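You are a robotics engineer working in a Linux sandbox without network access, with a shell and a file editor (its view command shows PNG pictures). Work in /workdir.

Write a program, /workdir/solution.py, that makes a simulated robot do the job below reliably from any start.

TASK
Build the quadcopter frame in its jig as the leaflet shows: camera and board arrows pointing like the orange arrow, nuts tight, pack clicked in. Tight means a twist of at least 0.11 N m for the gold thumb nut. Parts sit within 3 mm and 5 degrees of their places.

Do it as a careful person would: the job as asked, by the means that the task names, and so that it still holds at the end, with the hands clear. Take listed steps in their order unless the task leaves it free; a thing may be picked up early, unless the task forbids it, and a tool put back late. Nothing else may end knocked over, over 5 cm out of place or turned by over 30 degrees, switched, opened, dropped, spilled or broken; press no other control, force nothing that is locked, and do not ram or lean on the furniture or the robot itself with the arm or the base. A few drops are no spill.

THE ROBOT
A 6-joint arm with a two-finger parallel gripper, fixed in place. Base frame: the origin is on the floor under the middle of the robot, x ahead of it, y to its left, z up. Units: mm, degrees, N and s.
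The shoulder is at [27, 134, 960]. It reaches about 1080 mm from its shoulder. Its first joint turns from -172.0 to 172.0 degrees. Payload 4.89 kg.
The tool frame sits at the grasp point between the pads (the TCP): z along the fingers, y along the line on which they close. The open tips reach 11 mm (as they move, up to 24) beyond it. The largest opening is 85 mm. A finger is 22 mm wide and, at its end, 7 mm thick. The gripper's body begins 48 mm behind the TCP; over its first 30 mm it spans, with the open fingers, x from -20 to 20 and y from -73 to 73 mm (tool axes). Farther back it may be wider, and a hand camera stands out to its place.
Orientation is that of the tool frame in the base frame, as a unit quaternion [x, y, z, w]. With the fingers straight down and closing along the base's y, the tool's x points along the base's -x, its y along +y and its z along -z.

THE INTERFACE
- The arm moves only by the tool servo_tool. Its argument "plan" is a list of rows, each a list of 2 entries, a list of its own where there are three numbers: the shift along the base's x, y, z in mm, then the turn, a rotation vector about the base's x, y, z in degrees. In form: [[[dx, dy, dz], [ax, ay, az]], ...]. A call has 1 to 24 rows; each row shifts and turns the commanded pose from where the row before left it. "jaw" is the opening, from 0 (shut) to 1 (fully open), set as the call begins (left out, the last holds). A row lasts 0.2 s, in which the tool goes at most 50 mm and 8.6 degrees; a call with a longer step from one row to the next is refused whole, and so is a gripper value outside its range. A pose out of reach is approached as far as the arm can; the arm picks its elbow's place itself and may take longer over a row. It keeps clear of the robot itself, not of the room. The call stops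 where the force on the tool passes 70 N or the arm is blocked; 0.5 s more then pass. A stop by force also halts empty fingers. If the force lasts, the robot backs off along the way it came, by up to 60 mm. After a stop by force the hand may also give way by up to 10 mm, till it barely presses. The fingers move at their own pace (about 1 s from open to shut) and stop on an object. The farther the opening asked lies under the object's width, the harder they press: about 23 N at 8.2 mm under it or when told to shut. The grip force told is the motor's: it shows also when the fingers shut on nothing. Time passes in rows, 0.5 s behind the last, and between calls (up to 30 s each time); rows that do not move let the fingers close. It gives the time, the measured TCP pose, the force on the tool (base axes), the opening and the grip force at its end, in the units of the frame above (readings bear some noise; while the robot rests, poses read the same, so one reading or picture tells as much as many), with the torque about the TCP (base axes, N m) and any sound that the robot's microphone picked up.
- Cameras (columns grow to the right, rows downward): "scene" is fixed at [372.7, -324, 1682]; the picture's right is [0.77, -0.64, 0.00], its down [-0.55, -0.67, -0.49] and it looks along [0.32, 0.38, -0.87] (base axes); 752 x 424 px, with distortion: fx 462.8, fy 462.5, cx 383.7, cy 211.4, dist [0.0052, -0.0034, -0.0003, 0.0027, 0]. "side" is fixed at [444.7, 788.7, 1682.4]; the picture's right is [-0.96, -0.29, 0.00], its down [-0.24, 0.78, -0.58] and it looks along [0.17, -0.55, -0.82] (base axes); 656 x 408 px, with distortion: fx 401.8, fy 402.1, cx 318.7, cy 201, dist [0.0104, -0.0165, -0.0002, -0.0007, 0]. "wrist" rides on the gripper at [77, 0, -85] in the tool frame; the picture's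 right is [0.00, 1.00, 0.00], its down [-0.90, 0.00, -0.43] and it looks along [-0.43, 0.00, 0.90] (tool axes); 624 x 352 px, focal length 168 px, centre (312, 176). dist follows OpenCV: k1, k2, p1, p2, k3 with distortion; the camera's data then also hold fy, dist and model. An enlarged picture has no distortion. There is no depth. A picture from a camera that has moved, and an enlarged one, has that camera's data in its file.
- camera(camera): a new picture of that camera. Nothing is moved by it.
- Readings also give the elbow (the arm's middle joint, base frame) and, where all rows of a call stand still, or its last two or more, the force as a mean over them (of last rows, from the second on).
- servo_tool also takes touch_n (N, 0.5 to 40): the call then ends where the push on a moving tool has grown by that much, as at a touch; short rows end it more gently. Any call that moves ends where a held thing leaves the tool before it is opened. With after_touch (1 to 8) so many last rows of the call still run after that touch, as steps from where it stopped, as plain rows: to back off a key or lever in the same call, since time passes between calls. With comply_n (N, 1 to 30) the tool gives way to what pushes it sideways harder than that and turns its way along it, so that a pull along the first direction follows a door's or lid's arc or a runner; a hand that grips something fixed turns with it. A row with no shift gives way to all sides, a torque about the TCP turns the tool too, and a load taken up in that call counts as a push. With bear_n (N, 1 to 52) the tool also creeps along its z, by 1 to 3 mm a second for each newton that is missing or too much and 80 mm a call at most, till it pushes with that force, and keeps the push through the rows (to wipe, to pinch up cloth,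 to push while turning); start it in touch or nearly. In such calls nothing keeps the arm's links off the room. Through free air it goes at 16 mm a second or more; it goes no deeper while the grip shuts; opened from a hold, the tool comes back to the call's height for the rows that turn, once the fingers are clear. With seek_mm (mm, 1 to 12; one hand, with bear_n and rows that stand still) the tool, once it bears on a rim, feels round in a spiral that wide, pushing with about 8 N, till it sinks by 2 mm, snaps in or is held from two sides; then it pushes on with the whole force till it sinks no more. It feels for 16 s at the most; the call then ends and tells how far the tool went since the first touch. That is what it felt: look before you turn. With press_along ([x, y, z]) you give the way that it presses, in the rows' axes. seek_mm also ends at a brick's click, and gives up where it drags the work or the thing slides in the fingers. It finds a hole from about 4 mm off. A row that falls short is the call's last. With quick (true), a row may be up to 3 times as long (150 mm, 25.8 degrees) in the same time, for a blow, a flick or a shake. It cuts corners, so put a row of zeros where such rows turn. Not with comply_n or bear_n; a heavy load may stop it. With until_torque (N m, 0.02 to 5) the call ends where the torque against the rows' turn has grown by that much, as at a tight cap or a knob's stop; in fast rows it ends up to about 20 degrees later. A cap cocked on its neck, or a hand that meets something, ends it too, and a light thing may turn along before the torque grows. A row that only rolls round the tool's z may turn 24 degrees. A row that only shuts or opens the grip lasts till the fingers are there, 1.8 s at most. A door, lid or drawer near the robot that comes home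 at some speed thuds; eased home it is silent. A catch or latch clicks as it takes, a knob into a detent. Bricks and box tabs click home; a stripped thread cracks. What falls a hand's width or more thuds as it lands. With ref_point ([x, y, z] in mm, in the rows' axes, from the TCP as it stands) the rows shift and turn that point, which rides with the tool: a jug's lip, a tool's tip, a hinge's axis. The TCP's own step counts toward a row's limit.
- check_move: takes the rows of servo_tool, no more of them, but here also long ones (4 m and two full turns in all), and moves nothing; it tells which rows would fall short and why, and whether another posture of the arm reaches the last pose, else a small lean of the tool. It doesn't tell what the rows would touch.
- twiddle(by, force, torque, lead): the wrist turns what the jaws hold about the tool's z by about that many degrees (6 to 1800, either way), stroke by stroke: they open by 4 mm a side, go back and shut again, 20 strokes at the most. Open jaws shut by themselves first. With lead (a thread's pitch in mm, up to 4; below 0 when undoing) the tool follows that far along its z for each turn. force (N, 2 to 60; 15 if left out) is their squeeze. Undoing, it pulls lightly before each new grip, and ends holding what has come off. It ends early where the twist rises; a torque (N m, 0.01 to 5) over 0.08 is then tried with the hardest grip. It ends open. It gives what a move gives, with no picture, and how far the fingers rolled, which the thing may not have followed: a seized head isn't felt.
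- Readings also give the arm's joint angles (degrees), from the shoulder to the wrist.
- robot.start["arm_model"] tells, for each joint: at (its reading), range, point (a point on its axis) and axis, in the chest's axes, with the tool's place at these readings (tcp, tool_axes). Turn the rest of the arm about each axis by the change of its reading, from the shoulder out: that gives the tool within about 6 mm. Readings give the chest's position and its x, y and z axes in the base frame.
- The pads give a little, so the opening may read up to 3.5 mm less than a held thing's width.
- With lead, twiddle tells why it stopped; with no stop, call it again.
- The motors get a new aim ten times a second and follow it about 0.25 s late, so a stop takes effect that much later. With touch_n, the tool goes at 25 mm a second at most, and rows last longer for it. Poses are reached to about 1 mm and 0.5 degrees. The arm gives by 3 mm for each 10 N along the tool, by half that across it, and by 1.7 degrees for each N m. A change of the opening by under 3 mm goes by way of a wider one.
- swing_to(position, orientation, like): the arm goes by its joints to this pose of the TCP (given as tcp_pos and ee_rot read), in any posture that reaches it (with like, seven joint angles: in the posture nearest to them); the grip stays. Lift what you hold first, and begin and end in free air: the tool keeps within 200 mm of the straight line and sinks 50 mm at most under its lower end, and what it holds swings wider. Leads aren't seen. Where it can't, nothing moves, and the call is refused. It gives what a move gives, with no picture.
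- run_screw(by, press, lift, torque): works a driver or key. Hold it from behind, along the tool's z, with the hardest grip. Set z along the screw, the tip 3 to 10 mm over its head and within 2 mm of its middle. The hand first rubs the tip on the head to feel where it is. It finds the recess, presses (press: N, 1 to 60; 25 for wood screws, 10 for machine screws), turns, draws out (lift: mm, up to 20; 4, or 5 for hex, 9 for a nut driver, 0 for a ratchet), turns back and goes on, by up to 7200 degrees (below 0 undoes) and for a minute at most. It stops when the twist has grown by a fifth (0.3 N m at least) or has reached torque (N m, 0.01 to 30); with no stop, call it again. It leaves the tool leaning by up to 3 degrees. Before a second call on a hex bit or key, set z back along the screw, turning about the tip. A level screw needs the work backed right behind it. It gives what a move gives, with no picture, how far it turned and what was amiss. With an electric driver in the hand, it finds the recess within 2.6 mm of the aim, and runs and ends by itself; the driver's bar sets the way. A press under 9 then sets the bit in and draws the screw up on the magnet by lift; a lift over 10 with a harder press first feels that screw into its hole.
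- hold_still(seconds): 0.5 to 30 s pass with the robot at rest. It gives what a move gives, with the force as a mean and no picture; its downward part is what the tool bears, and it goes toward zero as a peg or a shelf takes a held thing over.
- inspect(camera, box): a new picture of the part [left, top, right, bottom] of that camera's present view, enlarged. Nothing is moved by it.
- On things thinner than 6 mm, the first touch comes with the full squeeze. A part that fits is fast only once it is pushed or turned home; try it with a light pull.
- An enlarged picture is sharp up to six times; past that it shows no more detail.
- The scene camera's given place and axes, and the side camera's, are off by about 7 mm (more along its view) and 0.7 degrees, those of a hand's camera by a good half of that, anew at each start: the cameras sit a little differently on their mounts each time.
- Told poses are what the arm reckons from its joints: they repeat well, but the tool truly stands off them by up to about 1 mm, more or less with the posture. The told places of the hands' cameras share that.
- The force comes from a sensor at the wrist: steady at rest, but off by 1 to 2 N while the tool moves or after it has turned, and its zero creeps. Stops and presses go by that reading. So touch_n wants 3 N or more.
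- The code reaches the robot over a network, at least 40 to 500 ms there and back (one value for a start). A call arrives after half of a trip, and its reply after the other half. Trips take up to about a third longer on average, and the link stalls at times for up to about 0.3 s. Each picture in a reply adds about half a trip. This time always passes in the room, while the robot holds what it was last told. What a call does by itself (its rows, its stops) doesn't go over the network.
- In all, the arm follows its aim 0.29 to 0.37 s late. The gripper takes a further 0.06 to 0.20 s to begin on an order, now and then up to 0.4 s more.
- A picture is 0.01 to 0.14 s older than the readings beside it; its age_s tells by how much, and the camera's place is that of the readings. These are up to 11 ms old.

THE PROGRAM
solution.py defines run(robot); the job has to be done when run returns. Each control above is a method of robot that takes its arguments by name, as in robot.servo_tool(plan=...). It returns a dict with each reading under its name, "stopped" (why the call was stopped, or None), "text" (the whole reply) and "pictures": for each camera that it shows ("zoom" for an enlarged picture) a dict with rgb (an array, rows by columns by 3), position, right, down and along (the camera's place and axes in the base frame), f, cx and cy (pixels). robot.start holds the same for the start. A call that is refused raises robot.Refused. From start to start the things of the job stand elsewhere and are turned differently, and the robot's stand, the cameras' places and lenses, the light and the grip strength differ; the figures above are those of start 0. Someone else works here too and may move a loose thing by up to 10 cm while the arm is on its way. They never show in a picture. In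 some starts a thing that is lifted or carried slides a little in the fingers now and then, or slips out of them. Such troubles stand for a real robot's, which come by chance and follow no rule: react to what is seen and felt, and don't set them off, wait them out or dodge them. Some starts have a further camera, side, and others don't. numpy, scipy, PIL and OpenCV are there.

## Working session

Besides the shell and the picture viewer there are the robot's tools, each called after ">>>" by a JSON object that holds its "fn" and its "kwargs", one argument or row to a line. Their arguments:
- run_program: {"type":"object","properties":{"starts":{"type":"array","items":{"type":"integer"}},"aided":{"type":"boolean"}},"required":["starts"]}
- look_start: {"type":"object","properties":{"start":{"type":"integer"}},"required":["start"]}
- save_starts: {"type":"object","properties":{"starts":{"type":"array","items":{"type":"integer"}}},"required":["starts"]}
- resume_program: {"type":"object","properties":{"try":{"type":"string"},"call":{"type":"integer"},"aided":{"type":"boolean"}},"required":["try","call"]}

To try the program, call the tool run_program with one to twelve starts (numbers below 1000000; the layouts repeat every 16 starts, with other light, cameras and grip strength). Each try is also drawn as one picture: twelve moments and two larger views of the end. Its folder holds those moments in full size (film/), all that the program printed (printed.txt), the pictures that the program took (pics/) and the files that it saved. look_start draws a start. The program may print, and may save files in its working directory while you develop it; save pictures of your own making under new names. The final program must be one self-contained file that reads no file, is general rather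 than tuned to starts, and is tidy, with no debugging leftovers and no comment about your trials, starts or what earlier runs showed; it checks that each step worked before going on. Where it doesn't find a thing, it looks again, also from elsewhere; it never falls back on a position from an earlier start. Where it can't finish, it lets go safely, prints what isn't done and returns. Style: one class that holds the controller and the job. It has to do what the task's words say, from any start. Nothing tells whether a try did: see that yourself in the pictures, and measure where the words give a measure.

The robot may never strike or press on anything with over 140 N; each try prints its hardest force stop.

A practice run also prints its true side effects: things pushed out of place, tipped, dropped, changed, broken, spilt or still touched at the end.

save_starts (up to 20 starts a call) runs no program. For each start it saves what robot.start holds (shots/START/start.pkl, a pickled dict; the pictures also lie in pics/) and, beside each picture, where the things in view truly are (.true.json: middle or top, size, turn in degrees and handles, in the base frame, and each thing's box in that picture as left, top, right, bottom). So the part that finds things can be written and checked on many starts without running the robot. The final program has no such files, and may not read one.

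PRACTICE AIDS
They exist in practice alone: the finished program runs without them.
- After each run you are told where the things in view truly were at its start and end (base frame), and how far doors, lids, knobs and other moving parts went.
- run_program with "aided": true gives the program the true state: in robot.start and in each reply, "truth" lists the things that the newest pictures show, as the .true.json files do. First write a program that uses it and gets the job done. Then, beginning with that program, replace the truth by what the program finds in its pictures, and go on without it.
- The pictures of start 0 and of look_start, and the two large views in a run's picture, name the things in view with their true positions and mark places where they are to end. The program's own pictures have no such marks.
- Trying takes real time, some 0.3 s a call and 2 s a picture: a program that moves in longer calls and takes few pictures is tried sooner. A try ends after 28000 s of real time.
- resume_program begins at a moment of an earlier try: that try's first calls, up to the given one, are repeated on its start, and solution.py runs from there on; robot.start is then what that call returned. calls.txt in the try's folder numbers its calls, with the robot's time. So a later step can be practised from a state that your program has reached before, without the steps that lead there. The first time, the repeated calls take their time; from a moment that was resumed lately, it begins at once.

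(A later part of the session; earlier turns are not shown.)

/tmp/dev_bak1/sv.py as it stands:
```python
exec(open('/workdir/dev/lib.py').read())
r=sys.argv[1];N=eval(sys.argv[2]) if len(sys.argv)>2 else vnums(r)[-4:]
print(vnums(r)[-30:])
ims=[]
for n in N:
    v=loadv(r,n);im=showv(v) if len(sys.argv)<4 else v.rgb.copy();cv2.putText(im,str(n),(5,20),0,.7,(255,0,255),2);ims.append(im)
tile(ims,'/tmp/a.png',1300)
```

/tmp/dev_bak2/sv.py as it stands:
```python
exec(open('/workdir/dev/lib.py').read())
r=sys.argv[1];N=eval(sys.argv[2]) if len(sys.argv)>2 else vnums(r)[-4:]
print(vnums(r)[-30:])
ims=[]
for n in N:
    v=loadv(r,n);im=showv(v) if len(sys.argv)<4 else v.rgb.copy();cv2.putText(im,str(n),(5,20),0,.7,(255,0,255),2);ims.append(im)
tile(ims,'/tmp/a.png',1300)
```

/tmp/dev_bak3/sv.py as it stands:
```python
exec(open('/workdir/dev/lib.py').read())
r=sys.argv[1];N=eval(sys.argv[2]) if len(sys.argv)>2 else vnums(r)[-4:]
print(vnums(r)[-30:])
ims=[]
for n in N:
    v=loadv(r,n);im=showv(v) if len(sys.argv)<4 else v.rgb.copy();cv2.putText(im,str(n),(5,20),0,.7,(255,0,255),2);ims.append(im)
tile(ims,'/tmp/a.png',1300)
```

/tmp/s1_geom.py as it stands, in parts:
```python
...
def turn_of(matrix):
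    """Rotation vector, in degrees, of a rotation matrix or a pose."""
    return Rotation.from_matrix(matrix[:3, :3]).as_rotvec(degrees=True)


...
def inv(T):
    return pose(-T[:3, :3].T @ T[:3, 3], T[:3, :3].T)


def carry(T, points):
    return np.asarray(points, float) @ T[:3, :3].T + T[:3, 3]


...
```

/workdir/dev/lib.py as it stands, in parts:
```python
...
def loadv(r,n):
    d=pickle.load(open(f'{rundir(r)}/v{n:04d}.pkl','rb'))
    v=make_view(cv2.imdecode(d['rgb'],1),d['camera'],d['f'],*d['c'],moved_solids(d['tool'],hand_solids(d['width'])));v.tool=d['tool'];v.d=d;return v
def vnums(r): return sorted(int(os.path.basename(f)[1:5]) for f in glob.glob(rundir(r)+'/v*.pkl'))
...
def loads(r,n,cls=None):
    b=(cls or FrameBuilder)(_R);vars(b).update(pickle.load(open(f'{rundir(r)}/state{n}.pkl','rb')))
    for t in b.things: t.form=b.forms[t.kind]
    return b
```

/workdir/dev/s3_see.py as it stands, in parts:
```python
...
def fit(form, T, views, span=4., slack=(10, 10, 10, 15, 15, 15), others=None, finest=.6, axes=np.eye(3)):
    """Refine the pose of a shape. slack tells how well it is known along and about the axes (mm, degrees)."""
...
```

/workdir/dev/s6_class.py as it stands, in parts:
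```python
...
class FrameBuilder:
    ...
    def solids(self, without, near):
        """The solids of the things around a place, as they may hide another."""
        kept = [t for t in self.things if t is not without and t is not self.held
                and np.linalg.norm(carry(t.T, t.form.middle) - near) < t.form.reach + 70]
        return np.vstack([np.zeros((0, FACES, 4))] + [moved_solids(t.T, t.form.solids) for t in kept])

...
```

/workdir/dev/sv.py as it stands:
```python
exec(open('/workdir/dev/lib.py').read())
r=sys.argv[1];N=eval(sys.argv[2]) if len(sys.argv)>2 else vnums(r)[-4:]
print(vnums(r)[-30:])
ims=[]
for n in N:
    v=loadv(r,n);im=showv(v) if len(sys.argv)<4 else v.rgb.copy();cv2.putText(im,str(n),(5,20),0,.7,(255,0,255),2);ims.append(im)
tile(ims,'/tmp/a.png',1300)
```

```bash
cd /workdir; sed -n '/^ 299/,/^ 376/p' runs/021_start219/log.txt | grep -v "best_fit" | cut -c1-220; cd dev; cat > t17.py <<'EOF'
exec(open('/workdir/dev/lib.py').read())
r=sys.argv[1]
b=loads(r,int(sys.argv[2]))
arms=[t for t in b.things if t.kind=='arm']
for n in vnums(r):
    if n<int(sys.argv[3]): continue
    v=loadv(r,n);o=[]
    for t in arms:
        f=fit(t.form,t.T,[v],3,(.5,.5,.3,.2,.2,4),b.solids(t,carry(t.T,t.form.middle)))
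        o.append('%5.1f(%.2f)'%(turn_of(inv(t.T)@f.T)[2],f.score) if f.seen>100 and f.score>.4 else '     -     ')
    if any('(' in x for x in o): print(n,*o)
EOF
python t17.py 021_start219 524 213
```

```text
 299  498.1   in place <fit 0.85 m0.00 seen475 [[844.99  -0.67 782.71] [ -0.1  -0.1 -90.5]]> [[ 0.28 -0.08 -0.12] [ 0.1 -0.1 -0.1]]
 299  498.1 fit_part purple [[ 0.  0. 27.] [0. 0. 0.]] 9 -> None
 299  498.1 CHECKPOINT 299 done 9 cpu 34
 299  498.1   loose_ones aerial -> (<aerial [ 839.3 -466.4  750.6] yaw 137 tilt 36>)
 303  504.9   examine <aerial [ 839.3 -466.4  750.6] yaw 137 tilt 36> [[ 820.87 -452.37  783.27] [ -72.7 -162.5  -14.5]] -> True <aerial [ 839.7 -466.3  750.1] yaw 137 tilt 36>
 309  514.6     see_held -> <..> [[11.16 -0.25 30.33] [-173.1    0.1   47.1]]
 309  514.6   pick <aerial [ 839.7 -466.3  750.1] yaw 137 tilt 36> <plan w52.2 at[10.  0. 39.] pitch30 d8.0 gap7 c4.1> -> True
 310  520.5     * servo_tool {} z850.90 F [-3.4  0.6 -4.8] M [ 0.34 -0.35 -0.33] w 50.80 | 
 311  522.1     * servo_tool {} z836.50 F [-4.1  1.  -4.3] M [ 0.25 -0.42 -0.37] w 50.80 | mean force: [-3.82, 0.84, -4.46]
 312  522.1     see_held -> <..> [[11.46 -0.11 29.96] [-173.4   -0.2   47.7]]
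 312  522.1     line up [[-1.01 -0.57  0.18] [-0.4 -0.  -0.1]]
 313  524.0     * servo_tool {} z836.40 F [-4.   0.5 -4.5] M [ 0.32 -0.43 -0.36] w 50.80 | mean force: [-4.01, 0.56, -4.45]
 314  524.0     see_held -> <..> [[11.51 -0.12 29.91] [-173.5   -0.    47.7]]
 314  524.0     line up [[0.16 0.58 0.29] [-0.1 -0.4  0. ]]
 315  528.4     * servo_tool {'touch_n': 5.0} z805.70 F [ 0.2 -0.2 -2.1] M [0.11 0.04 0.03] w 50.80 | stopped in row 19: TOUCH
 315  528.4     inserted 15.28
 317  531.2     see_held -> <..> [[11.44 -0.13 29.98] [-173.4   -0.2   47.6]]
 317  531.2     line up [[0.67 0.8  0.88] [-0.  -0.1 -0. ]]
 319  533.1     see_held -> <..> [[11.39 -0.13 29.98] [-173.4   -0.2   47.5]]
 319  533.1     line up [[-0.57 -0.29  0.  ] [-0.  -0.  -0.1]]
 321  539.9     inserted 0.30
 321  539.9   insert [[845.46  69.61 758.86] [ -0.1   0.1 -90.4]] 43 -> True
 325  543.9   in place <fit 0.65 m0.00 seen429 [[845.12  69.08 759.13] [ -2.9  -0.8 -90.3]]> [[ 0.53 -0.34  0.26] [-1.2 -2.4  0.1]]
 325  543.9 fit_part aerial [[-70.   0.   3.] [0. 0. 0.]] 43 -> None
 325  543.9 CHECKPOINT 325 done 10 cpu 35
 325  543.9   loose_ones camera -> (<camera [ 855.8 -270.3  762.3] yaw 174 tilt 0>)
 326  549.8     * servo_tool {} z855.20 F [ 3.7 -0.4  3.6] M [-0.13  0.46  0.21] w 85.20 | 
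 327  554.7     * servo_tool {} z826.50 F [ 5.7 -1.6  6. ] M [0.17 0.69 0.1 ] w 85.20 | mean force: [6.1, -1.79, 5.97]
 329  556.4     * servo_tool {} z826.20 F [ 5.8 -1.2  5.4] M [0.11 0.7  0.1 ] w 85.20 | mean force: [6.55, -1.29, 5.81]
 330  556.4   examine <camera [ 855.8 -270.3  762.3] yaw 174 tilt 0> [[ 862.1  -270.87  787.01] [179.4  -9.9   0.2]] -> False <camera [ 855.8 -270.3  762.3] yaw 174 tilt 0>
 339  569.7   recognised <camera [ 868.1 -332.7  759.3] yaw -127 tilt 32>?
 343  576.1   examine <camera [ 868.1 -332.7  759.3] yaw -127 tilt 32> [[ 857.25 -350.32  979.49] [  0.2 174.   -0. ]] -> True <camera [ 868.4 -332.6  759. ] yaw -127 tilt 33>
 343  576.1   loose_ones camera -> (<camera [ 868.4 -332.6  759. ] yaw -127 tilt 33>)
 344  581.9     * servo_tool {} z832.10 F [ 5.1 -0.8  4.7] M [-0.29  0.76  0.46] w 85.20 | 
 345  583.3     * servo_tool {} z794.80 F [ 5.4 -0.9  5.1] M [-0.31  0.8   0.48] w 85.20 | mean force: [5.61, -1.19, 4.67]
 347  585.8     * servo_tool {} z811.10 F [ 5.1 -0.9  4.6] M [-0.28  0.74  0.45] w 85.20 | mean force: [5.25, -0.97, 4.71]
 348  585.8   examine <camera [ 868.4 -332.6  759. ] yaw -127 tilt 33> [[ 863.6  -339.12  783.15] [-143.1  -71.2  -42.3]] -> True <camera [ 868.4 -332.7  758.8] yaw -127 tilt 33>
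 349  587.6     * servo_tool {} z799.00 F [ 5.1 -1.   4.7] M [-0.27  0.74  0.45] w 66.00 | mean force: [5.15, -0.91, 4.78]
 350  588.5     * servo_tool {} z799.10 F [ 4.9 -0.9  4.8] M [-0.3   0.73  0.43] w 66.00 | mean force: [4.85, -0.88, 4.82]
 354  594.2     see_held -> <..> [[ 0.7  -0.12 33.99] [  0.1 179.6   0.3]]
 354  594.2   pick <camera [ 868.4 -332.7  758.8] yaw -127 tilt 33> <plan w52.2 at[ 0.  0. 41.] pitch0 d8.0 gap7 c1.0> -> True
 356  598.5     see_held -> <..> [[ 0.8  -0.1  33.94] [  0.1 179.7   0.3]]
 356  598.5     line up [[0.14 0.18 0.97] [0.5 0.  0. ]]
 357  604.1     * servo_tool {'touch_n': 5.0} z797.50 F [1.3 1.  1.1] M [-0.04  0.1   0.  ] w 50.80 | stopped in row 24: TOUCH
 357  604.1     inserted 4.78
 359  607.5     see_held -> <..> [[-1.92 -0.1  34.07] [ -0.1 171.1   0.2]]
 359  607.5     line up [[ 3.91  0.25 -0.38] [ 0.2 -8.7 -0.1]]
 361  609.9     see_held -> <..> [[-1.69 -0.15 34.39] [  0.3 169.7   0.4]]
 361  609.9     line up [[-0.61 -0.29 -0.31] [-0.3 -1.3  0.3]]
 363  611.8     see_held -> <..> [[-4.38 -0.08 33.29] [ -0.  161.9   0.1]]
 363  611.8     line up [[3.08 0.06 0.76] [ 0.2 -7.7  0. ]]
 364  616.2     * servo_tool {'touch_n': 5.5} z812.90 F [ 0.2 -0.1 -1. ] M [0.05 0.01 0.  ] w 50.80 | stopped in row 17: TOUCH
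 364  616.2     inserted 21.25
 365  623.7     * servo_tool {'bear_n': 8, 'press_along': [0, 0, -1], 'seek_mm': 2} z797.00 F [ 0.4 -0.5 -0.1] M [0.03 0.02 0.  ] w 50.80 | mean force: [-0.24, -0.06, 2.37] / the tool went since the first touch: [0.1, -0
 365  623.7     sought 5.32
 367  627.1     see_held -> <..> [[-3.49 -0.07 33.46] [  0.1 165.    0.1]]
 367  627.1     line up [[2.37 0.43 0.33] [ 0.1 -3.1  0.6]]
 369  629.0     see_held -> <..> [[-3.45 -0.08 33.47] [  0.  165.1   0.1]]
 369  629.0     line up [[0.48 0.26 0.34] [ 0.1 -0.   0.1]]
 371  635.8     inserted -0.13
 371  635.8   insert [[844.6  -70.38 758.79] [ -0.1   0.1 -90.4]] 43 -> True
 375  639.7   in place <fit 0.67 m0.00 seen361 [[844.9  -69.95 758.14] [ -0.2   0.  -90.3]]> [[-0.44  0.29 -0.66] [-0.  -0.1  0. ]]
 375  639.7 fit_part camera [[70.  0.  3.] [0. 0. 0.]] 43 -> None
 375  639.7 CHECKPOINT 375 done 11 cpu 40
 375  639.7   loose_ones clip -> (<clip [664.  384.1 746.5] yaw -90 tilt 0>)
 379  646.5   examine <clip [664.  384.1 746.5] yaw -90 tilt 0> [[664.03 384.05 763.11] [  -0.2 -180.    -0. ]] -> True <clip [664.5 382.7 747. ] yaw -91 tilt 0>
 385  654.5     see_held -> <..> [[ 0.29  0.   18.29] [ 127.3 -127.1    0.4]]
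 385  654.5   pick <clip [664.5 382.7 747. ] yaw -91 tilt 0> <plan w78.8 at[ 0.  0. 24.] pitch0 d6.0 gap7 c1.0> -> True
 387  659.3     see_held -> <..> [[ 0.3  -0.02 18.29] [ 127.3 -127.     0.4]]
 387  659.3     line up [[0.89 0.37 0.21] [-0.2  0.  -0.2]]
 389  661.2     see_held -> <..> [[ 0.29 -0.01 18.28] [ 127.3 -127.1    0.4]]
 389  661.2     line up [[-0.62  0.34  0.48] [ 0.1 -0.2  0.1]]
 391  663.1     see_held -> <..> [[ 0.31  0.01 18.27] [ 127.3 -127.     0.4]]
 391  663.1     line up [[ 0.11 -0.45 -0.31] [ 0.1 -0.2  0.1]]
 392  665.7     * servo_tool {'touch_n': 5.0} z810.20 F [-0.1  0.5  0.9] M [-0.07 -0.04  0.  ] w 78.80 | stopped in row 9: TOUCH
 392  665.7     inserted 0.10
 392  665.7   insert [[845.09  -0.4  791.83] [ -0.1   0.1 -90.4]] 10 -> True
 396  670.0   in place <fit 0.77 m0.00 seen958 [[844.57  -0.47 791.52] [ -0.1   0.2 -90.2]]> [[ 0.07 -0.52 -0.31] [-0.1 -0.   0.1]]
 396  670.0 fit_part clip [[ 0.  0. 36.] [0. 0. 0.]] 10 -> None
 396  670.0 CHECKPOINT 396 done 12 cpu 41
 396  670.0   loose_ones nut -> (<nut [993.3  33.4 745. ] yaw -0 tilt 1>,<nut [ 748.9 -366.8  751.7] yaw -0 tilt 1>,<nut [ 792.  -133.4  745.2] yaw 179 tilt 2>,<nut [ 656.5 -261.6  745.6] yaw 76 tilt 5>)
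 400  676.3     vote 9.21 1.00
 400  676.3   examine <nut [ 748.9 -366.8  751.7] yaw -0 tilt 1> [[ 748.84 -367.17  776.12] [ -69.1 -166.    -1.3]] -> True <nut [ 749.1 -366.9  751.7] yaw 117 tilt 0>
 406  685.2     see_held -> <..> [[ 0.28 -0.07 25.49] [-178.4  -23.5   -0.2]]
 406  685.2   pick <nut [ 749.1 -366.9  751.7] yaw 117 tilt 0> <plan w16 at[ 0.  0. 30.] pitch0 d4.3 gap7 c0.0> -> True
 408  689.1     see_held -> <..> [[ 0.26 -0.01 25.46] [178.3  23.5   0.4]]
 408  689.1     line up [[ 0.06  0.38 -0.35] [-0.3  0.3  0. ]]
 409  691.1     * servo_tool {'touch_n': 5.0} z824.20 F [ 0.3 -0.3  0.4] M [ 0.08 -0.03  0.  ] w 14.80 | stopped in row 7: TOUCH
 409  691.1     inserted 3.99
 409  691.1   insert [[865.67 -70.53 794.76] [  0.1  -0.  149.6]] 7 -> True
 410  755.8     * twiddle {'by': 1800, 'force': 15, 'torque': 0.14, 'lead': 0.7} z822.30 F [ 3.8 -1.2  2.2] M [0.13 0.46 0.03] w 23.20 | mean force: [3.84, -1.11, 2.32] / fingers rolled: 1050.0 / strokes: 7
 411  818.0     * twiddle {'by': 1800, 'force': 15, 'torque': 0.14, 'lead': 0.7} z821.00 F [ 3.5 -1.5  2.1] M [0.18 0.44 0.03] w 23.20 | mean force: [3.51, -1.57, 2.36] / fingers rolled: 900.0 / strokes: 6
 412  852.4     * twiddle {'by': 1800, 'force': 15, 'torque': 0.14, 'lead': 0.7} z820.90 F [ 1.  -0.8 -0.1] M [0.1 0.1 0. ] w 23.20 | mean force: [0.98, -0.41, 0.03] / fingers rolled: 199.0 / strokes: 4 / stopped: the tw
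 413  854.3   tighten -> True
 414  854.3   in place <fit 0.86 m0.00 seen148 [[866.29 -70.39 794.9 ] [  0.2  -0.  149.7]]> [[-0.47 -0.43  0.14] [ 0.  -0.1  0. ]]
 414  854.3 fit_part nut [[70. 21. 39.] [0. 0. 0.]] 7 -> None
 414  854.3 CHECKPOINT 414 done 13 cpu 43
 414  854.3   loose_ones nut -> (<nut [993.3  33.4 745. ] yaw -0 tilt 1>,<nut [ 792.  -133.4  745.2] yaw 179 tilt 2>,<nut [ 656.5 -261.6  745.6] yaw 76 tilt 5>)
 418  860.6     vote 9.23 1.00
 418  860.6   examine <nut [ 792.  -133.4  745.2] yaw 179 tilt 2> [[ 792.31 -132.8   769.61] [127.8 126.1  -2.4]] -> True <nut [ 792.4 -133.5  745.4] yaw 158 tilt 0>
 424  871.1     see_held -> <..> [[ 0.32 -0.06 25.36] [-155.8   89.9   -0.4]]
 424  871.1   pick <nut [ 792.4 -133.5  745.4] yaw 158 tilt 0> <plan w16 at[ 0.  0. 30.] pitch0 d4.3 gap7 c0.1> -> True
 426  874.6     see_held -> <..> [[ 0.22 -0.03 25.35] [-155.6   89.9   -0.9]]
 426  874.6     line up [[-0.4   0.05 -0.74] [ 0.3  0.3 -0. ]]
 427  876.7     * servo_tool {'touch_n': 5.0} z823.30 F [ 0.2 -0.2  0.9] M [ 0.01 -0.03  0.01] w 14.80 | stopped in row 7: TOUCH
 427  876.7     inserted 3.05
 427  876.7   insert [[824.52  69.72 794.9 ] [  0.2  -0.  179.6]] 7 -> True
 428  941.4     * twiddle {'by': 1800, 'force': 15, 'torque': 0.14, 'lead': 0.7} z823.00 F [ 2.  -0.9  1.4] M [0.11 0.25 0.01] w 23.20 | mean force: [1.86, -1.18, 1.33] / fingers rolled: 1000.0 / strokes: 7
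 429 1003.8     * twiddle {'by': 1800, 'force': 15, 'torque': 0.14, 'lead': 0.7} z821.20 F [ 1.9 -1.   1.1] M [0.13 0.25 0.02] w 23.20 | mean force: [1.9, -1.08, 1.29] / fingers rolled: 900.0 / strokes: 6
 430 1039.8     * twiddle {'by': 1800, 'force': 15, 'torque': 0.14, 'lead': 0.7} z820.70 F [-1.2  0.1 -1.1] M [-0.02 -0.15  0.  ] w 23.20 | mean force: [-1.48, 0.1, -1.19] / fingers rolled: 262.0 / strokes: 4 / stopped: 
 431 1041.8   tighten -> True
 432 1041.8   in place <fit 0.84 m0.00 seen148 [[824.35  69.86 794.88] [  0.2  -0.2 179.7]]> [[ 0.17 -0.13 -0.02] [-0.1 -0.   0. ]]
 432 1041.8 fit_part nut [[-70. -21.  39.] [0. 0. 0.]] 7 -> None
 432 1041.8 CHECKPOINT 432 done 14 cpu 45
 432 1041.8   loose_ones nut -> (<nut [993.3  33.4 745. ] yaw -0 tilt 1>,<nut [ 656.5 -261.6  745.6] yaw 76 tilt 5>)
 436 1048.7     vote 9.16 1.00
 436 1048.7   examine <nut [ 656.5 -261.6  745.6] yaw 76 tilt 5> [[ 657.46 -259.89  769.89] [152.7  90.5  -6.1]] -> True <nut [ 656.8 -261.4  745.9] yaw 91 tilt 0>
 442 1061.2     see_held -> <..> [[ 0.57 -0.04 25.66] [155.8  90.   -0.1]]
 442 1061.2   pick <nut [ 656.8 -261.4  745.9] yaw 91 tilt 0> <plan w16 at[ 0.  0. 30.] pitch0 d4.3 gap7 c0.0> -> True
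 444 1065.5     see_held -> <..> [[ 0.55 -0.04 25.57] [155.7  89.9   0.3]]
 444 1065.5     line up [[-0.31 -0.55 -0.37] [-0.2  0.  -0. ]]
 446 1067.4     see_held -> <..> [[ 0.56 -0.04 25.56] [155.7  89.9   0.3]]
 446 1067.4     line up [[ 0.73 -0.09 -0.26] [-0.2  0.   0. ]]
 447 1069.5     * servo_tool {'touch_n': 5.0} z824.70 F [-0.5 -0.2  0.5] M [ 0.03 -0.09  0.02] w 16.00 | stopped in row 7: TOUCH
 447 1069.5     inserted 4.32
 447 1069.5   insert [[866.52  69.47 794.83] [  0.1   0.  119.6]] 7 -> True
 448 1134.0     * twiddle {'by': 1800, 'force': 15, 'torque': 0.14, 'lead': 0.7} z823.30 F [ 4.  -1.3  3.2] M [0.15 0.49 0.05] w 24.80 | mean force: [4.13, -1.36, 3.18] / fingers rolled: 1060.0 / strokes: 7
 449 1196.5     * twiddle {'by': 1800, 'force': 15, 'torque': 0.14, 'lead': 0.7} z821.20 F [ 4.5 -1.5  3.2] M [0.17 0.58 0.05] w 24.00 | mean force: [4.47, -1.38, 3.14] / fingers rolled: 900.0 / strokes: 6
 450 1233.0     * twiddle {'by': 1800, 'force': 15, 'torque': 0.14, 'lead': 0.7} z820.80 F [-0.2  0.1 -0.6] M [ 0.01 -0.03  0.01] w 23.20 | mean force: [-0.22, 0.06, -0.6] / fingers rolled: 229.0 / strokes: 4 / stopped: 
 451 1234.9   tighten -> True
 452 1234.9   in place <fit 0.83 m0.00 seen148 [[866.24  69.44 794.97] [  0.2   0.1 119.6]]> [[0.11 0.26 0.14] [ 0.1 -0.  -0. ]]
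 452 1234.9 fit_part nut [[-70.  21.  39.] [0. 0. 0.]] 7 -> None
 452 1234.9 CHECKPOINT 452 done 15 cpu 47
 452 1234.9   loose_ones nut -> (<nut [993.3  33.4 745. ] yaw -0 tilt 1>)
 456 1240.7     vote 9.10 1.00
 456 1240.7   examine <nut [993.3  33.4 745. ] yaw -0 tilt 1> [[986.79  35.1  768.42] [ 21.5 162.6  -3. ]] -> True <nut [993.   33.6 745.6] yaw -113 tilt 0>
 456 1240.7     plan_parking <nut [993.   33.6 745.6] yaw -113 tilt 0> -> <plan w16 at[ 6. -0. 29.] pitch15 d2.1 gap7 c1.1>
 462 1253.7       see_held -> <..> [[-0.84 -0.01 27.64] [  0.1 165.5  -0.4]]
 462 1253.7     pick <nut [993.   33.6 745.6] yaw -113 tilt 0> <plan w16 at[ 6. -0. 29.] pitch15 d2.1 gap7 c1.1> -> True
 466 1263.5     set_down [[675.71 240.03 739.47] [ -0.    0.  -60.1]] -> None
 466 1263.5   park <nut [993.   33.6 745.6] yaw -113 tilt 0> -> None
 466 1263.5   loose_ones nut -> (<nut [675.7 240.  744.5] yaw -60 tilt 0>)
 470 1270.8     vote 8.82 1.00
 470 1270.8   examine <nut [675.7 240.  744.5] yaw -60 tilt 0> [[675.73 240.03 768.89] [  23.3 -178.4   -0. ]] -> True <nut [674.9 239.6 746.1] yaw -160 tilt 0>
 476 1280.5     see_held -> <..> [[-0.96 -0.05 25.67] [-178.1   23.5    0.2]]
 476 1280.5   pick <nut [674.9 239.6 746.1] yaw -160 tilt 0> <plan w16 at[ 0.  0. 30.] pitch0 d4.3 gap7 c0.0> -> True
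 478 1284.6     see_held -> <..> [[-0.9  -0.05 25.62] [-178.1   23.5    0.3]]
 478 1284.6     line up [[0.84 0.52 0.12] [ 0.2 -0.1  0. ]]
 480 1286.5     see_held -> <..> [[-0.92 -0.04 25.63] [-178.2   23.5    0.3]]
 480 1286.5     line up [[0.15 0.21 0.3 ] [ 0.1 -0.   0. ]]
 481 1288.5     * servo_tool {'touch_n': 5.0} z825.10 F [0.5 0.1 0.7] M [ 0.   -0.01  0.  ] w 16.00 | stopped in row 6: TOUCH
 481 1288.5     inserted 4.64
 481 1288.5   insert [[823.67 -70.27 794.83] [  0.2  -0.  179.6]] 7 -> True
 482 1353.9     * twiddle {'by': 1800, 'force': 15, 'torque': 0.14, 'lead': 0.7} z824.00 F [ 3.6 -1.5  2.8] M [0.2  0.46 0.03] w 24.80 | mean force: [3.64, -1.59, 2.58] / fingers rolled: 1050.0 / strokes: 7
 483 1417.2     * twiddle {'by': 1800, 'force': 15, 'torque': 0.14, 'lead': 0.7} z822.60 F [ 3.8 -1.4  2.6] M [0.18 0.49 0.03] w 24.00 | mean force: [3.61, -1.47, 2.6] / fingers rolled: 900.0 / strokes: 6
 484 1453.6     * twiddle {'by': 1800, 'force': 15, 'torque': 0.14, 'lead': 0.7} z822.20 F [-0.5 -0.2 -0.4] M [ 0.03 -0.07 -0.01] w 23.20 | mean force: [-0.51, -0.18, -0.36] / fingers rolled: 238.0 / strokes: 4 / stopped
 485 1455.6   tighten -> True
 486 1455.6   in place <fit 0.83 m0.00 seen148 [[824.   -69.95 794.68] [  0.4   0.4 179.6]]> [[-0.33 -0.32 -0.14] [ 0.3 -0.1 -0. ]]
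 486 1455.6 fit_part nut [[ 70. -21.  39.] [0. 0. 0.]] 7 -> None
 486 1455.6 CHECKPOINT 486 done 16 cpu 50
 486 1455.6   loose_ones pack -> (<pack [1018.2 -360.8  754.5] yaw 30 tilt 2>)
 487 1461.4     * servo_tool {} z806.00 F [-5.2  0.9 -1.9] M [-0.23 -0.59  0.36] w 85.20 | 
 488 1462.5     * servo_tool {} z805.90 F [-5.3  0.6 -1.9] M [-0.2  -0.59  0.4 ] w 85.20 | mean force: [-5.35, 0.92, -2.03]
 490 1465.0     * servo_tool {} z799.60 F [-5.8  0.9 -2.1] M [-0.26 -0.66  0.43] w 85.20 | mean force: [-5.68, 0.9, -2.1]
 491 1465.0   examine <pack [1018.2 -360.8  754.5] yaw 30 tilt 2> [[1012.64 -351.6   765.78] [130.3 -74.9  52.6]] -> True <pack [1018.2 -361.4  754.8] yaw 30 tilt 6>
 491 1465.0     plan_parking <pack [1018.2 -361.4  754.8] yaw 30 tilt 6> -> <plan w34 at[-36.   0.  33.] pitch45 d9.0 gap7 c4.5>
 498 1483.9       see_held -> <..> [[ 3.5  -0.11 41.05] [166.6  -0.7  67.7]]
 498 1483.9     pick <pack [1018.2 -361.4  754.8] yaw 30 tilt 6> <plan w34 at[-36.   0.  33.] pitch45 d9.0 gap7 c4.5> -> True
 500 1495.7       * servo_tool {} z779.80 F [-9.3  1.9 -4.9] M [-0.38 -1.03  0.65] w 34.00 | 
 501 1496.8       * servo_tool {} z779.60 F [-9.1  1.9 -4.7] M [-0.37 -1.    0.64] w 34.00 | mean force: [-9.09, 1.99, -4.74]
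 504 1501.9     set_down [[ 698.16 -480.01  740.04] [ -0.    0.  -60.1]] -> None
 504 1501.9   park <pack [1018.2 -361.4  754.8] yaw 30 tilt 6> -> None
 504 1501.9   loose_ones pack -> (<pack [ 698.2 -480.   754.5] yaw -60 tilt 0>)
 505 1507.6     * servo_tool {} z822.40 F [ 5.8 -1.8  2. ] M [ 0.28  0.77 -0.1 ] w 84.80 | 
 506 1510.4     * servo_tool {} z817.10 F [ 6.9 -1.8  3.2] M [0.23 0.92 0.03] w 84.80 | mean force: [6.91, -1.88, 3.32]
 508 1512.1     * servo_tool {} z817.20 F [ 7.  -1.9  3.4] M [0.26 0.94 0.02] w 84.80 | mean force: [6.57, -1.46, 2.77]
 509 1512.1   examine <pack [ 698.2 -480.   754.5] yaw -60 tilt 0> [[ 698.2  -480.02  780.71] [ -90.1 -155.7    0. ]] -> True <pack [ 699.9 -481.3  754.8] yaw -60 tilt 0>
 510 1513.8     * servo_tool {} z801.90 F [ 7.2 -1.9  3.5] M [0.23 0.94 0.01] w 48.00 | mean force: [7.2, -1.83, 3.34]
 511 1514.8     * servo_tool {} z802.00 F [ 7.3 -1.9  3.7] M [0.25 0.95 0.01] w 48.00 | mean force: [7.27, -1.78, 3.43]
 515 1520.5     see_held -> <..> [[ 2.28  0.06 32.86] [   0.2 -178.9    0.5]]
 515 1520.5   pick <pack [ 699.9 -481.3  754.8] yaw -60 tilt 0> <plan w34 at[ 0.  0. 41.] pitch0 d9.0 gap7 c0.2> -> True
 517 1525.6     see_held -> <..> [[ 2.38  0.03 32.77] [   0.1 -179.1    0.4]]
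 517 1525.6     line up [[0.95 2.57 0.1 ] [-0.1 -0.1 -0. ]]
 519 1527.4     see_held -> <..> [[ 2.18 -0.01 32.52] [ -0.1 179.9  -0.2]]
 519 1527.4     line up [[0.39 0.13 0.37] [-0.2 -1.2  0. ]]
 520 1530.3     * servo_tool {'touch_n': 5.0} z828.10 F [ 0.   0.3 -2.4] M [0.22 0.   0.03] w 34.00 | heard: snap / stopped in row 10: TOUCH
 520 1530.3     inserted 0.73
 520 1530.3     click in heard: snap
 520 1530.3   insert [[845.09  -0.4  794.83] [ -0.1   0.1 -90.4]] 11 -> True
 524 1534.3   in place <fit 0.82 m0.00 seen172 [[844.94   0.1  795.25] [ -0.9  -0.6 -90.4]]> [[-0.5  -0.16  0.43] [-0.1 -1.  -0. ]]
 524 1534.3 fit_part pack [[ 0.  0. 39.] [0. 0. 0.]] 11 -> None
 524 1534.3 CHECKPOINT 524 done 17 cpu 52
213   0.2(0.56)      -           -           -     
335      -        3.6(0.47)      -           -     
337      -        3.6(0.48)      -           -     
524  -1.0(0.70)      -           -           -     
```

```bash
cd /workdir/dev; sed -i 's/f.seen>100 and f.score>.4/f.seen>25 and f.score>.35/; s/(.5,.5,.3,.2,.2,4)/(.2,.2,.3,.2,.2,4)/' t17.py; python t17.py 021_start219 524 213 | head -30; grep "pick <\(clamp\|blue\|green\|purple\)" ../runs/021_start219/log.txt | cut -c1-200;  python sv.py 021_start219 "[213,230,250,299,325,335]" | tail -1
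```

```text
213   0.3(0.52)  -0.1(0.63)      -       -0.6(0.36)
230      -           -        0.0(0.53)   0.3(0.52)
325      -           -       -1.3(0.46)   1.3(0.41)
335      -        3.8(0.46)      -           -     
337      -        3.8(0.47)  -0.8(0.61)      -     
387      -        3.7(0.52)      -           -     
389   1.0(0.38)   3.9(0.51)      -           -     
391      -        3.9(0.52)      -           -     
517   1.4(0.37)  -1.6(0.39)      -           -     
519   1.5(0.41)  -1.6(0.41)      -           -     
524  -2.0(0.59)  -1.3(0.39)      -           -     
 223  378.1   pick <clamp [ 914.9 -205.7  759.7] yaw 90 tilt 0> <plan w54 at[ 0.  0. 22.] pitch0 d4.0 gap7 c0.1> -> True
 241  406.8   pick <blue [ 914.9 -298.9  758.8] yaw -0 tilt 0> <plan w40 at[ 0.  0. 26.] pitch0 d3.5 gap7 c0.1> -> True
 260  440.3   pick <green [ 915.1 -381.8  759.2] yaw 90 tilt 1> <plan w40 at[ 0.  5. 26.] pitch12 d3.5 gap7 c1.8> -> False
 270  453.5   pick <green [ 913.9 -383.4  759.2] yaw 97 tilt 1> <plan w40 at[ 0.  5. 26.] pitch12 d3.5 gap7 c1.8> -> True
 290  484.7   pick <purple [ 835.  -381.9  758.5] yaw -90 tilt 0> <plan w40 at[ 0.  0. 26.] pitch0 d3.5 gap7 c0.0> -> True
[414, 416, 418, 424, 426, 432, 434, 436, 442, 444, 446, 452, 454, 456, 462, 468, 470, 476, 478, 480, 486, 489, 491, 498, 507, 509, 515, 517, 519, 524]
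```

View /tmp/a.png

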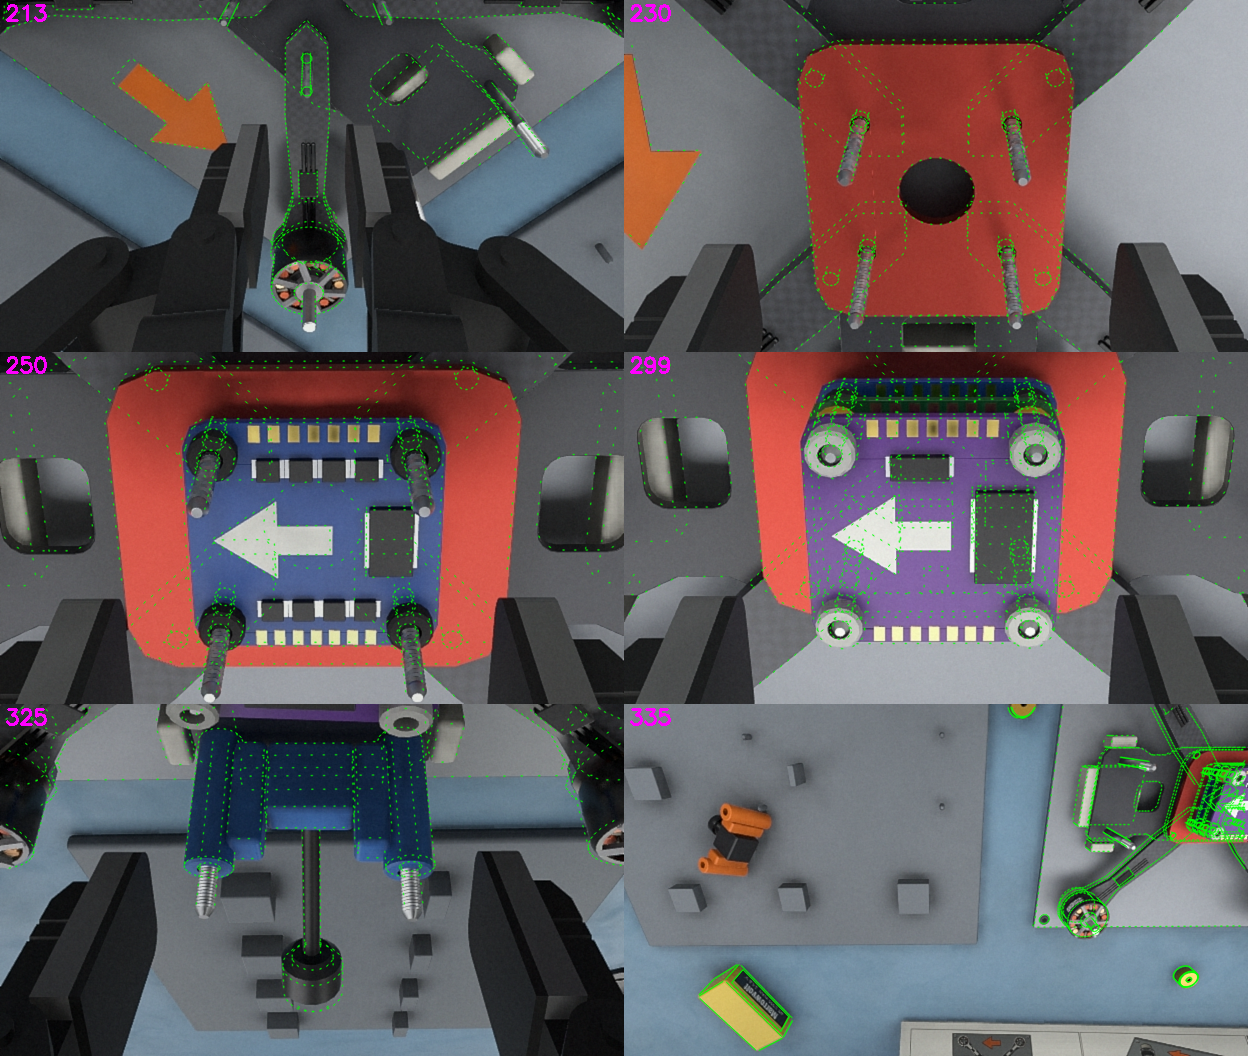

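```bash
cd /workdir/runs/021_start219; ls film; python -c "
from PIL import Image;import glob
for f in sorted(glob.glob('film/*.png'))[:2]+sorted(glob.glob('film/*.png'))[-2:]: print(f,Image.open(f).size)"; cd /workdir/dev; python sv.py 021_start219 "[312,319,335,337,356,363,367,387]" | tail -1
```

```text
00_0s.png
01_38s.png
02_101s.png
03_159s.png
04_226s.png
05_319s.png
06_440s.png
07_616s.png
08_941s.png
09_1134s.png
10_1354s.png
11_1536s.png
film/00_0s.png (640, 400)
film/01_38s.png (640, 400)
film/10_1354s.png (640, 400)
film/11_1536s.png (640, 400)
[414, 416, 418, 424, 426, 432, 434, 436, 442, 444, 446, 452, 454, 456, 462, 468, 470, 476, 478, 480, 486, 489, 491, 498, 507, 509, 515, 517, 519, 524]
```

View /tmp/a.png

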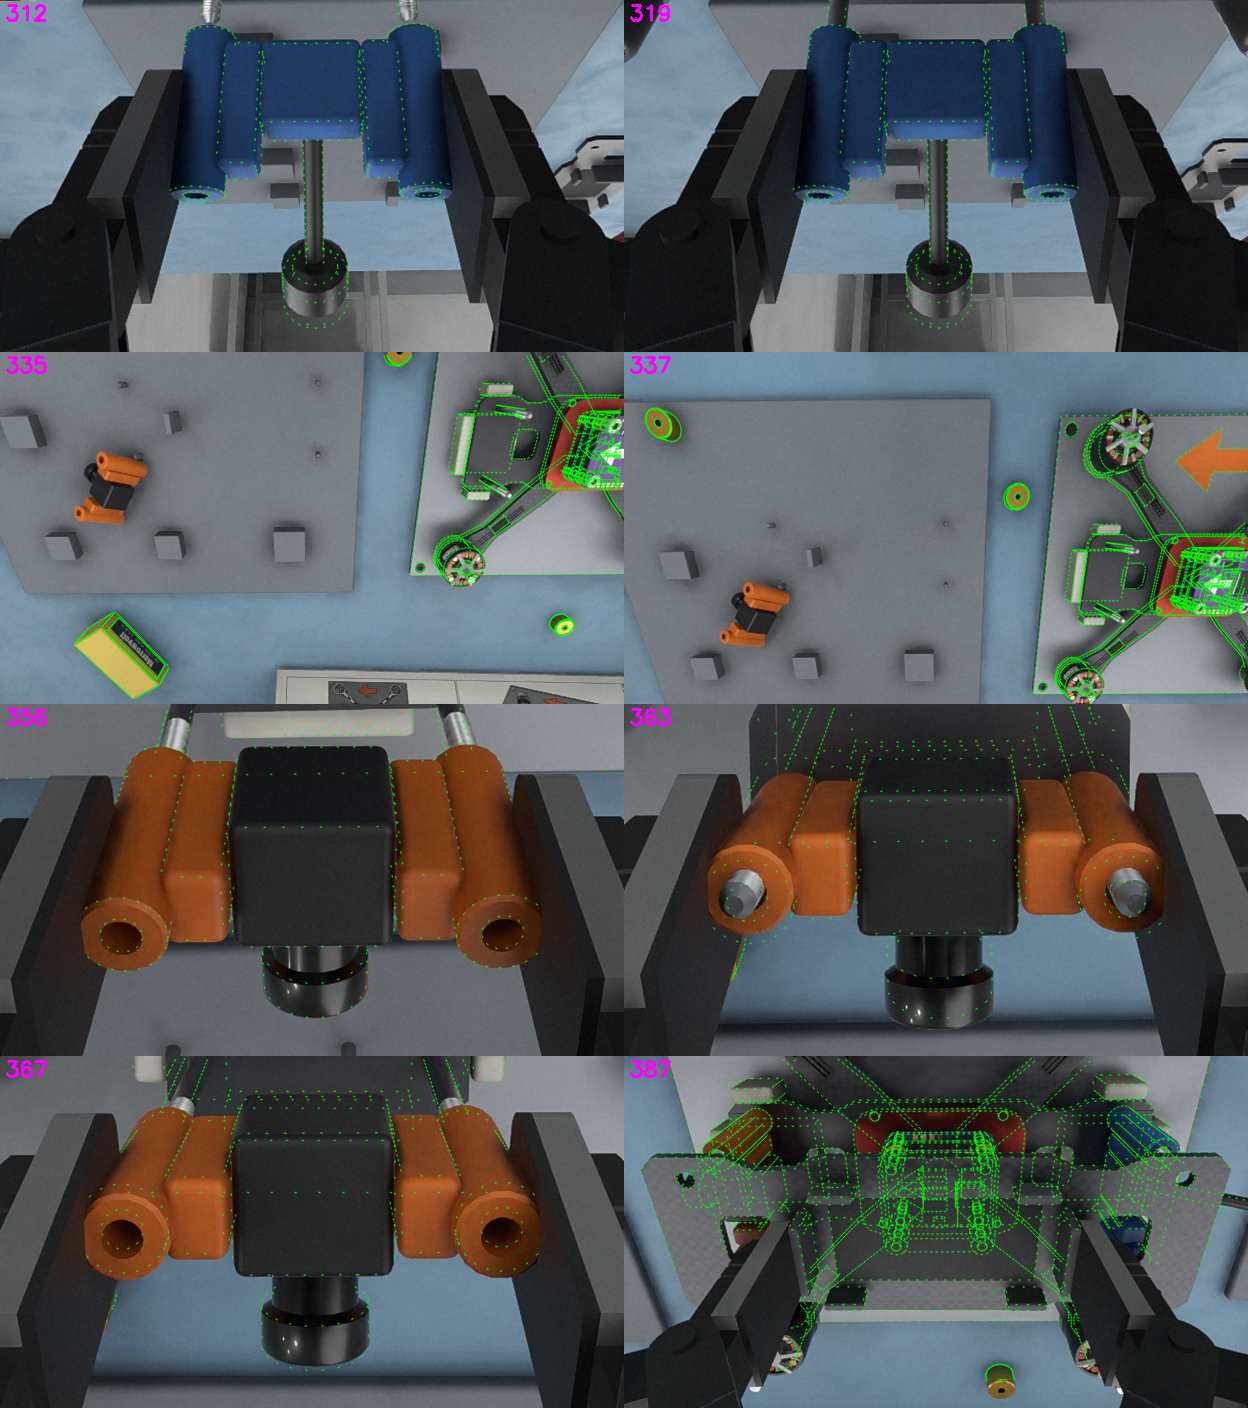

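```bash
cd /workdir; awk '$1>=255 && $1<=440' runs/021_start211/log.txt | grep "recognised\|examine\|best_fit\|pick\|plan_park" | cut -c1-210 | head -40; awk '$1>=255 && $1<=262' runs/021_start219/log.txt | cut -c1-200;  cd dev; python sv.py 021_start211 "[320,322,344,346]" | tail -1
```

```text
 259  526.6     best_fit <arm [754.3 248.6 750.3] yaw -176 tilt 94> (<..>,<..>) 25 -> <fit 0.52 m0.52 seen348 [[604.73 216.09 751.49] [-95.2  -6.2   2.3]]>
 263  534.0     best_fit <arm [670.4 241.9 752.3] yaw 5 tilt 95> (<..>,<..>) 25 -> <fit 0.63 m0.63 seen470 [[823.48 236.32 753.37] [   4.1 -127.8 -120.2]]>
 267  541.7     best_fit <arm [754.2 249.7 754. ] yaw -175 tilt 93> (<..>,<..>) 25 -> <fit 0.48 m0.48 seen352 [[604.92 216.29 761.93] [-96.2  -2.4   6.4]]>
 267  541.7   examine <arm [754.3 248.6 750.3] yaw -176 tilt 94> [[770.73 234.23 774.27] [   6.1 -174.     5.8]] -> False <arm [670.5 242.  756.5] yaw 5 tilt 96>
 275  553.5   recognised
 275  553.5   recognised <arm [754.2 249.1 751.3] yaw -176 tilt 93>?
 279  569.6     best_fit <arm [754.2 249.1 751.3] yaw -176 tilt 93> (<..>,<..>) 25 -> <fit 0.57 m0.57 seen721 [[823.77 236.24 754.02] [   4.1 -128.8 -119.5]]>
 279  569.6   examine <arm [754.2 249.1 751.3] yaw -176 tilt 93> [[701.9  161.75 970.88] [  0.7 180.   -0. ]] -> True <arm [754.5 249.9 754.1] yaw -175 tilt 94>
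 284  581.2     best_fit <arm [870.3 588.  760.3] yaw -157 tilt 0> (<..>,<..>) 25 -> <fit 0.67 m0.67 seen1159 [[932.65 613.57 740.17] [  -0.    -0.3 -157.6]]>
 284  581.2   examine <arm [870.3 588.  760.3] yaw -157 tilt 0> [[827.63 567.21 778.92] [-154.8  -76.4  -20. ]] -> True <arm [869.9 587.8 759.7] yaw -158 tilt 0>
 284  581.2     plan_parking <arm [869.9 587.8 759.7] yaw -158 tilt 0> -> <plan w28.6 at[113.   5.  38.] pitch15 d6.0 gap7 c1.4>
 290  593.1     pick <arm [869.9 587.8 759.7] yaw -158 tilt 0> <plan w28.6 at[113.   5.  38.] pitch15 d6.0 gap7 c1.4> -> True
 299  616.1     best_fit <arm [651.7 532.7 759.1] yaw 90 tilt 0> (<..>,<..>) 25 -> <fit 0.52 m0.52 seen1027 [[649.75 465.39 739.96] [-1.5 -1.  89.2]]>
 299  616.1   examine <arm [651.7 532.7 759.1] yaw 90 tilt 0> [[651.44 501.84 766.5 ] [-126.8  127.8   -0.1]] -> True <arm [650.2 533.3 759.1] yaw 89 tilt 2>
 305  627.6   pick <arm [650.2 533.3 759.1] yaw 89 tilt 2> <plan w15.6 at[37.  0. 27.] pitch0 d2.2 gap7 c0.8> -> True
 318  655.1     best_fit <arm [754.5 249.9 754.1] yaw -175 tilt 94> (<..>,<..>) 25 -> <fit 0.46 m0.46 seen349 [[604.71 219.57 769.06] [-95.6   1.5   8.4]]>
 322  662.2     best_fit <arm [670.4 243.7 759.7] yaw 4 tilt 95> (<..>,<..>) 25 -> <fit 0.25 m0.25 seen886 [[604.25 220.89 767.57] [-96.3   1.9   6.6]]>
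 322  662.2   examine <arm [754.5 249.9 754.1] yaw -175 tilt 94> [[769.17 235.95 779.47] [   7.6 -178.6    6.7]] -> False <arm [670.4 243.7 759.7] yaw 4 tilt 95>
 330  674.1   recognised
 330  674.1   recognised <arm [754.1 249.  750.8] yaw -176 tilt 93>?
 334  690.5     best_fit <arm [754.1 249.  750.8] yaw -176 tilt 93> (<..>,<..>) 25 -> <fit 0.58 m0.58 seen841 [[823.03 234.62 745.5 ] [  -1.5 -127.4 -116.8]]>
 334  690.5   examine <arm [754.1 249.  750.8] yaw -176 tilt 93> [[701.75 163.51 970.82] [  0.7 179.9  -0. ]] -> True <arm [754.2 249.2 750.9] yaw -176 tilt 95>
 338  698.0     best_fit <arm [754.2 249.2 750.9] yaw -176 tilt 95> (<..>,<..>) 25 -> <fit 0.45 m0.45 seen356 [[605.24 216.35 766.74] [-97.4  -1.    8. ]]>
 342  705.4     best_fit <arm [670.6 241.9 758.7] yaw 5 tilt 97> (<..>,<..>) 25 -> <fit 0.67 m0.67 seen502 [[822.94 234.53 745.47] [  -1.3 -126.5 -117.7]]>
 346  713.1     best_fit <arm [754.  248.9 751.1] yaw -176 tilt 94> (<..>,<..>) 25 -> <fit 0.51 m0.00 seen839 [[819.37 229.41 727.25] [ -13.2 -127.3 -106.6]]>
 346  713.1   examine <arm [754.2 249.2 750.9] yaw -176 tilt 95> [[770.62 235.4  775.18] [   6.6 -174.     7.6]] -> False <arm [754.  248.9 751.1] yaw -176 tilt 94>
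 354  724.9   recognised
 354  724.9   recognised <arm [754.1 249.2 750.5] yaw -176 tilt 93>?
 358  740.6     best_fit <arm [754.1 249.2 750.5] yaw -176 tilt 93> (<..>,<..>) 25 -> <fit 0.52 m0.52 seen849 [[823.57 235.86 751.82] [   2.4 -128.6 -118.5]]>
 358  740.6   examine <arm [754.1 249.2 750.5] yaw -176 tilt 93> [[785.45 168.64 970.95] [  0.7 180.    0. ]] -> True <arm [754.4 249.8 753.4] yaw -175 tilt 95>
 362  748.0     best_fit <arm [754.4 249.8 753.4] yaw -175 tilt 95> (<..>,<..>) 25 -> <fit 0.48 m0.48 seen354 [[604.91 217.08 764.58] [-96.5  -1.2   7.1]]>
 366  755.0     best_fit <arm [670.5 242.3 757.7] yaw 5 tilt 96> (<..>,<..>) 25 -> <fit 0.63 m0.63 seen511 [[823.14 235.19 747.65] [   0.2 -126.9 -118.1]]>
 370  762.7     best_fit <arm [754.1 249.2 751.9] yaw -175 tilt 94> (<..>,<..>) 25 -> <fit 0.56 m0.56 seen349 [[604.61 216.8  751.29] [-94.5  -6.2   1.8]]>
 370  762.7   examine <arm [754.4 249.8 753.4] yaw -175 tilt 95> [[769.56 235.96 778.49] [   7.3 -177.3    7.2]] -> False <arm [670.5 242.2 752.7] yaw 5 tilt 95>
 378  774.8   recognised
 378  774.8   recognised <arm [754.2 249.  750.6] yaw -176 tilt 93>?
 382  791.0     best_fit <arm [754.2 249.  750.6] yaw -176 tilt 93> (<..>,<..>) 25 -> <fit 0.49 m0.49 seen856 [[823.42 236.1  756.35] [   5.1 -130.1 -119.4]]>
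 382  791.0   examine <arm [754.2 249.  750.6] yaw -176 tilt 93> [[701.83 161.95 970.93] [  0.7 180.   -0. ]] -> True <arm [754.2 249.9 755. ] yaw -175 tilt 95>
 386  798.2     best_fit <arm [754.2 249.9 755. ] yaw -175 tilt 95> (<..>,<..>) 25 -> <fit 0.51 m0.51 seen351 [[604.58 216.81 756.89] [-94.6  -4.3   4. ]]>
 390  805.2     best_fit <arm [670.4 242.3 755.3] yaw 5 tilt 95> (<..>,<..>) 25 -> <fit 0.46 m0.46 seen520 [[818.27 233.64 743.5 ] [  -3.3 -127.3 -115.2]]>
 255  431.6     best_fit <green [ 914.8 -381.8  759. ] yaw 90 tilt 1> (<..>,<..>) 25 -> <fit 0.76 m0.76 seen948 [[ 915.13 -381.86  755.36] [-0.5  0.4 89.9]]>
 255  431.6   examine <green [ 914.8 -381.8  759. ] yaw 90 tilt 1> [[ 910.38 -381.78  781.22] [-179.1    0.1  -17.8]] -> True <green [ 915.1 -381.8  759.2] yaw 90 tilt 1>
 256  433.4     * servo_tool {} z799.60 F [ 4.4 -0.8 10.1] M [0.35 0.73 0.06] w 55.20 | mean force: [4.52, -0.83, 8.78]
 257  434.4     * servo_tool {} z799.50 F [ 4.7 -0.5 10.1] M [0.31 0.76 0.04] w 55.20 | mean force: [4.52, -0.52, 10.14]
 258  436.7     * servo_tool {'touch_n': 7} z781.60 F [-0.1 -0.6  5.5] M [0.13 0.03 0.02] w 57.20 | mean force: [0.19, -0.81, 5.61]
 259  438.5     * servo_tool {} z787.60 F [-2.7  2.3 15.7] M [0.19 0.16 0.02] w 28.40 | mean force: [-1.95, 1.5, 12.62]
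 260  440.3   pick <green [ 915.1 -381.8  759.2] yaw 90 tilt 1> <plan w40 at[ 0.  5. 26.] pitch12 d3.5 gap7 c1.8> -> False
 260  440.3   loose_ones green -> (<green [ 915.1 -381.8  747. ] yaw 90 tilt 1>)
[657, 663, 665, 671, 673, 675, 681, 683, 689, 691, 693, 699, 701, 703, 709, 711, 713, 720, 727, 729, 735, 737, 739, 745, 748, 750, 756, 758, 760, 765]
```

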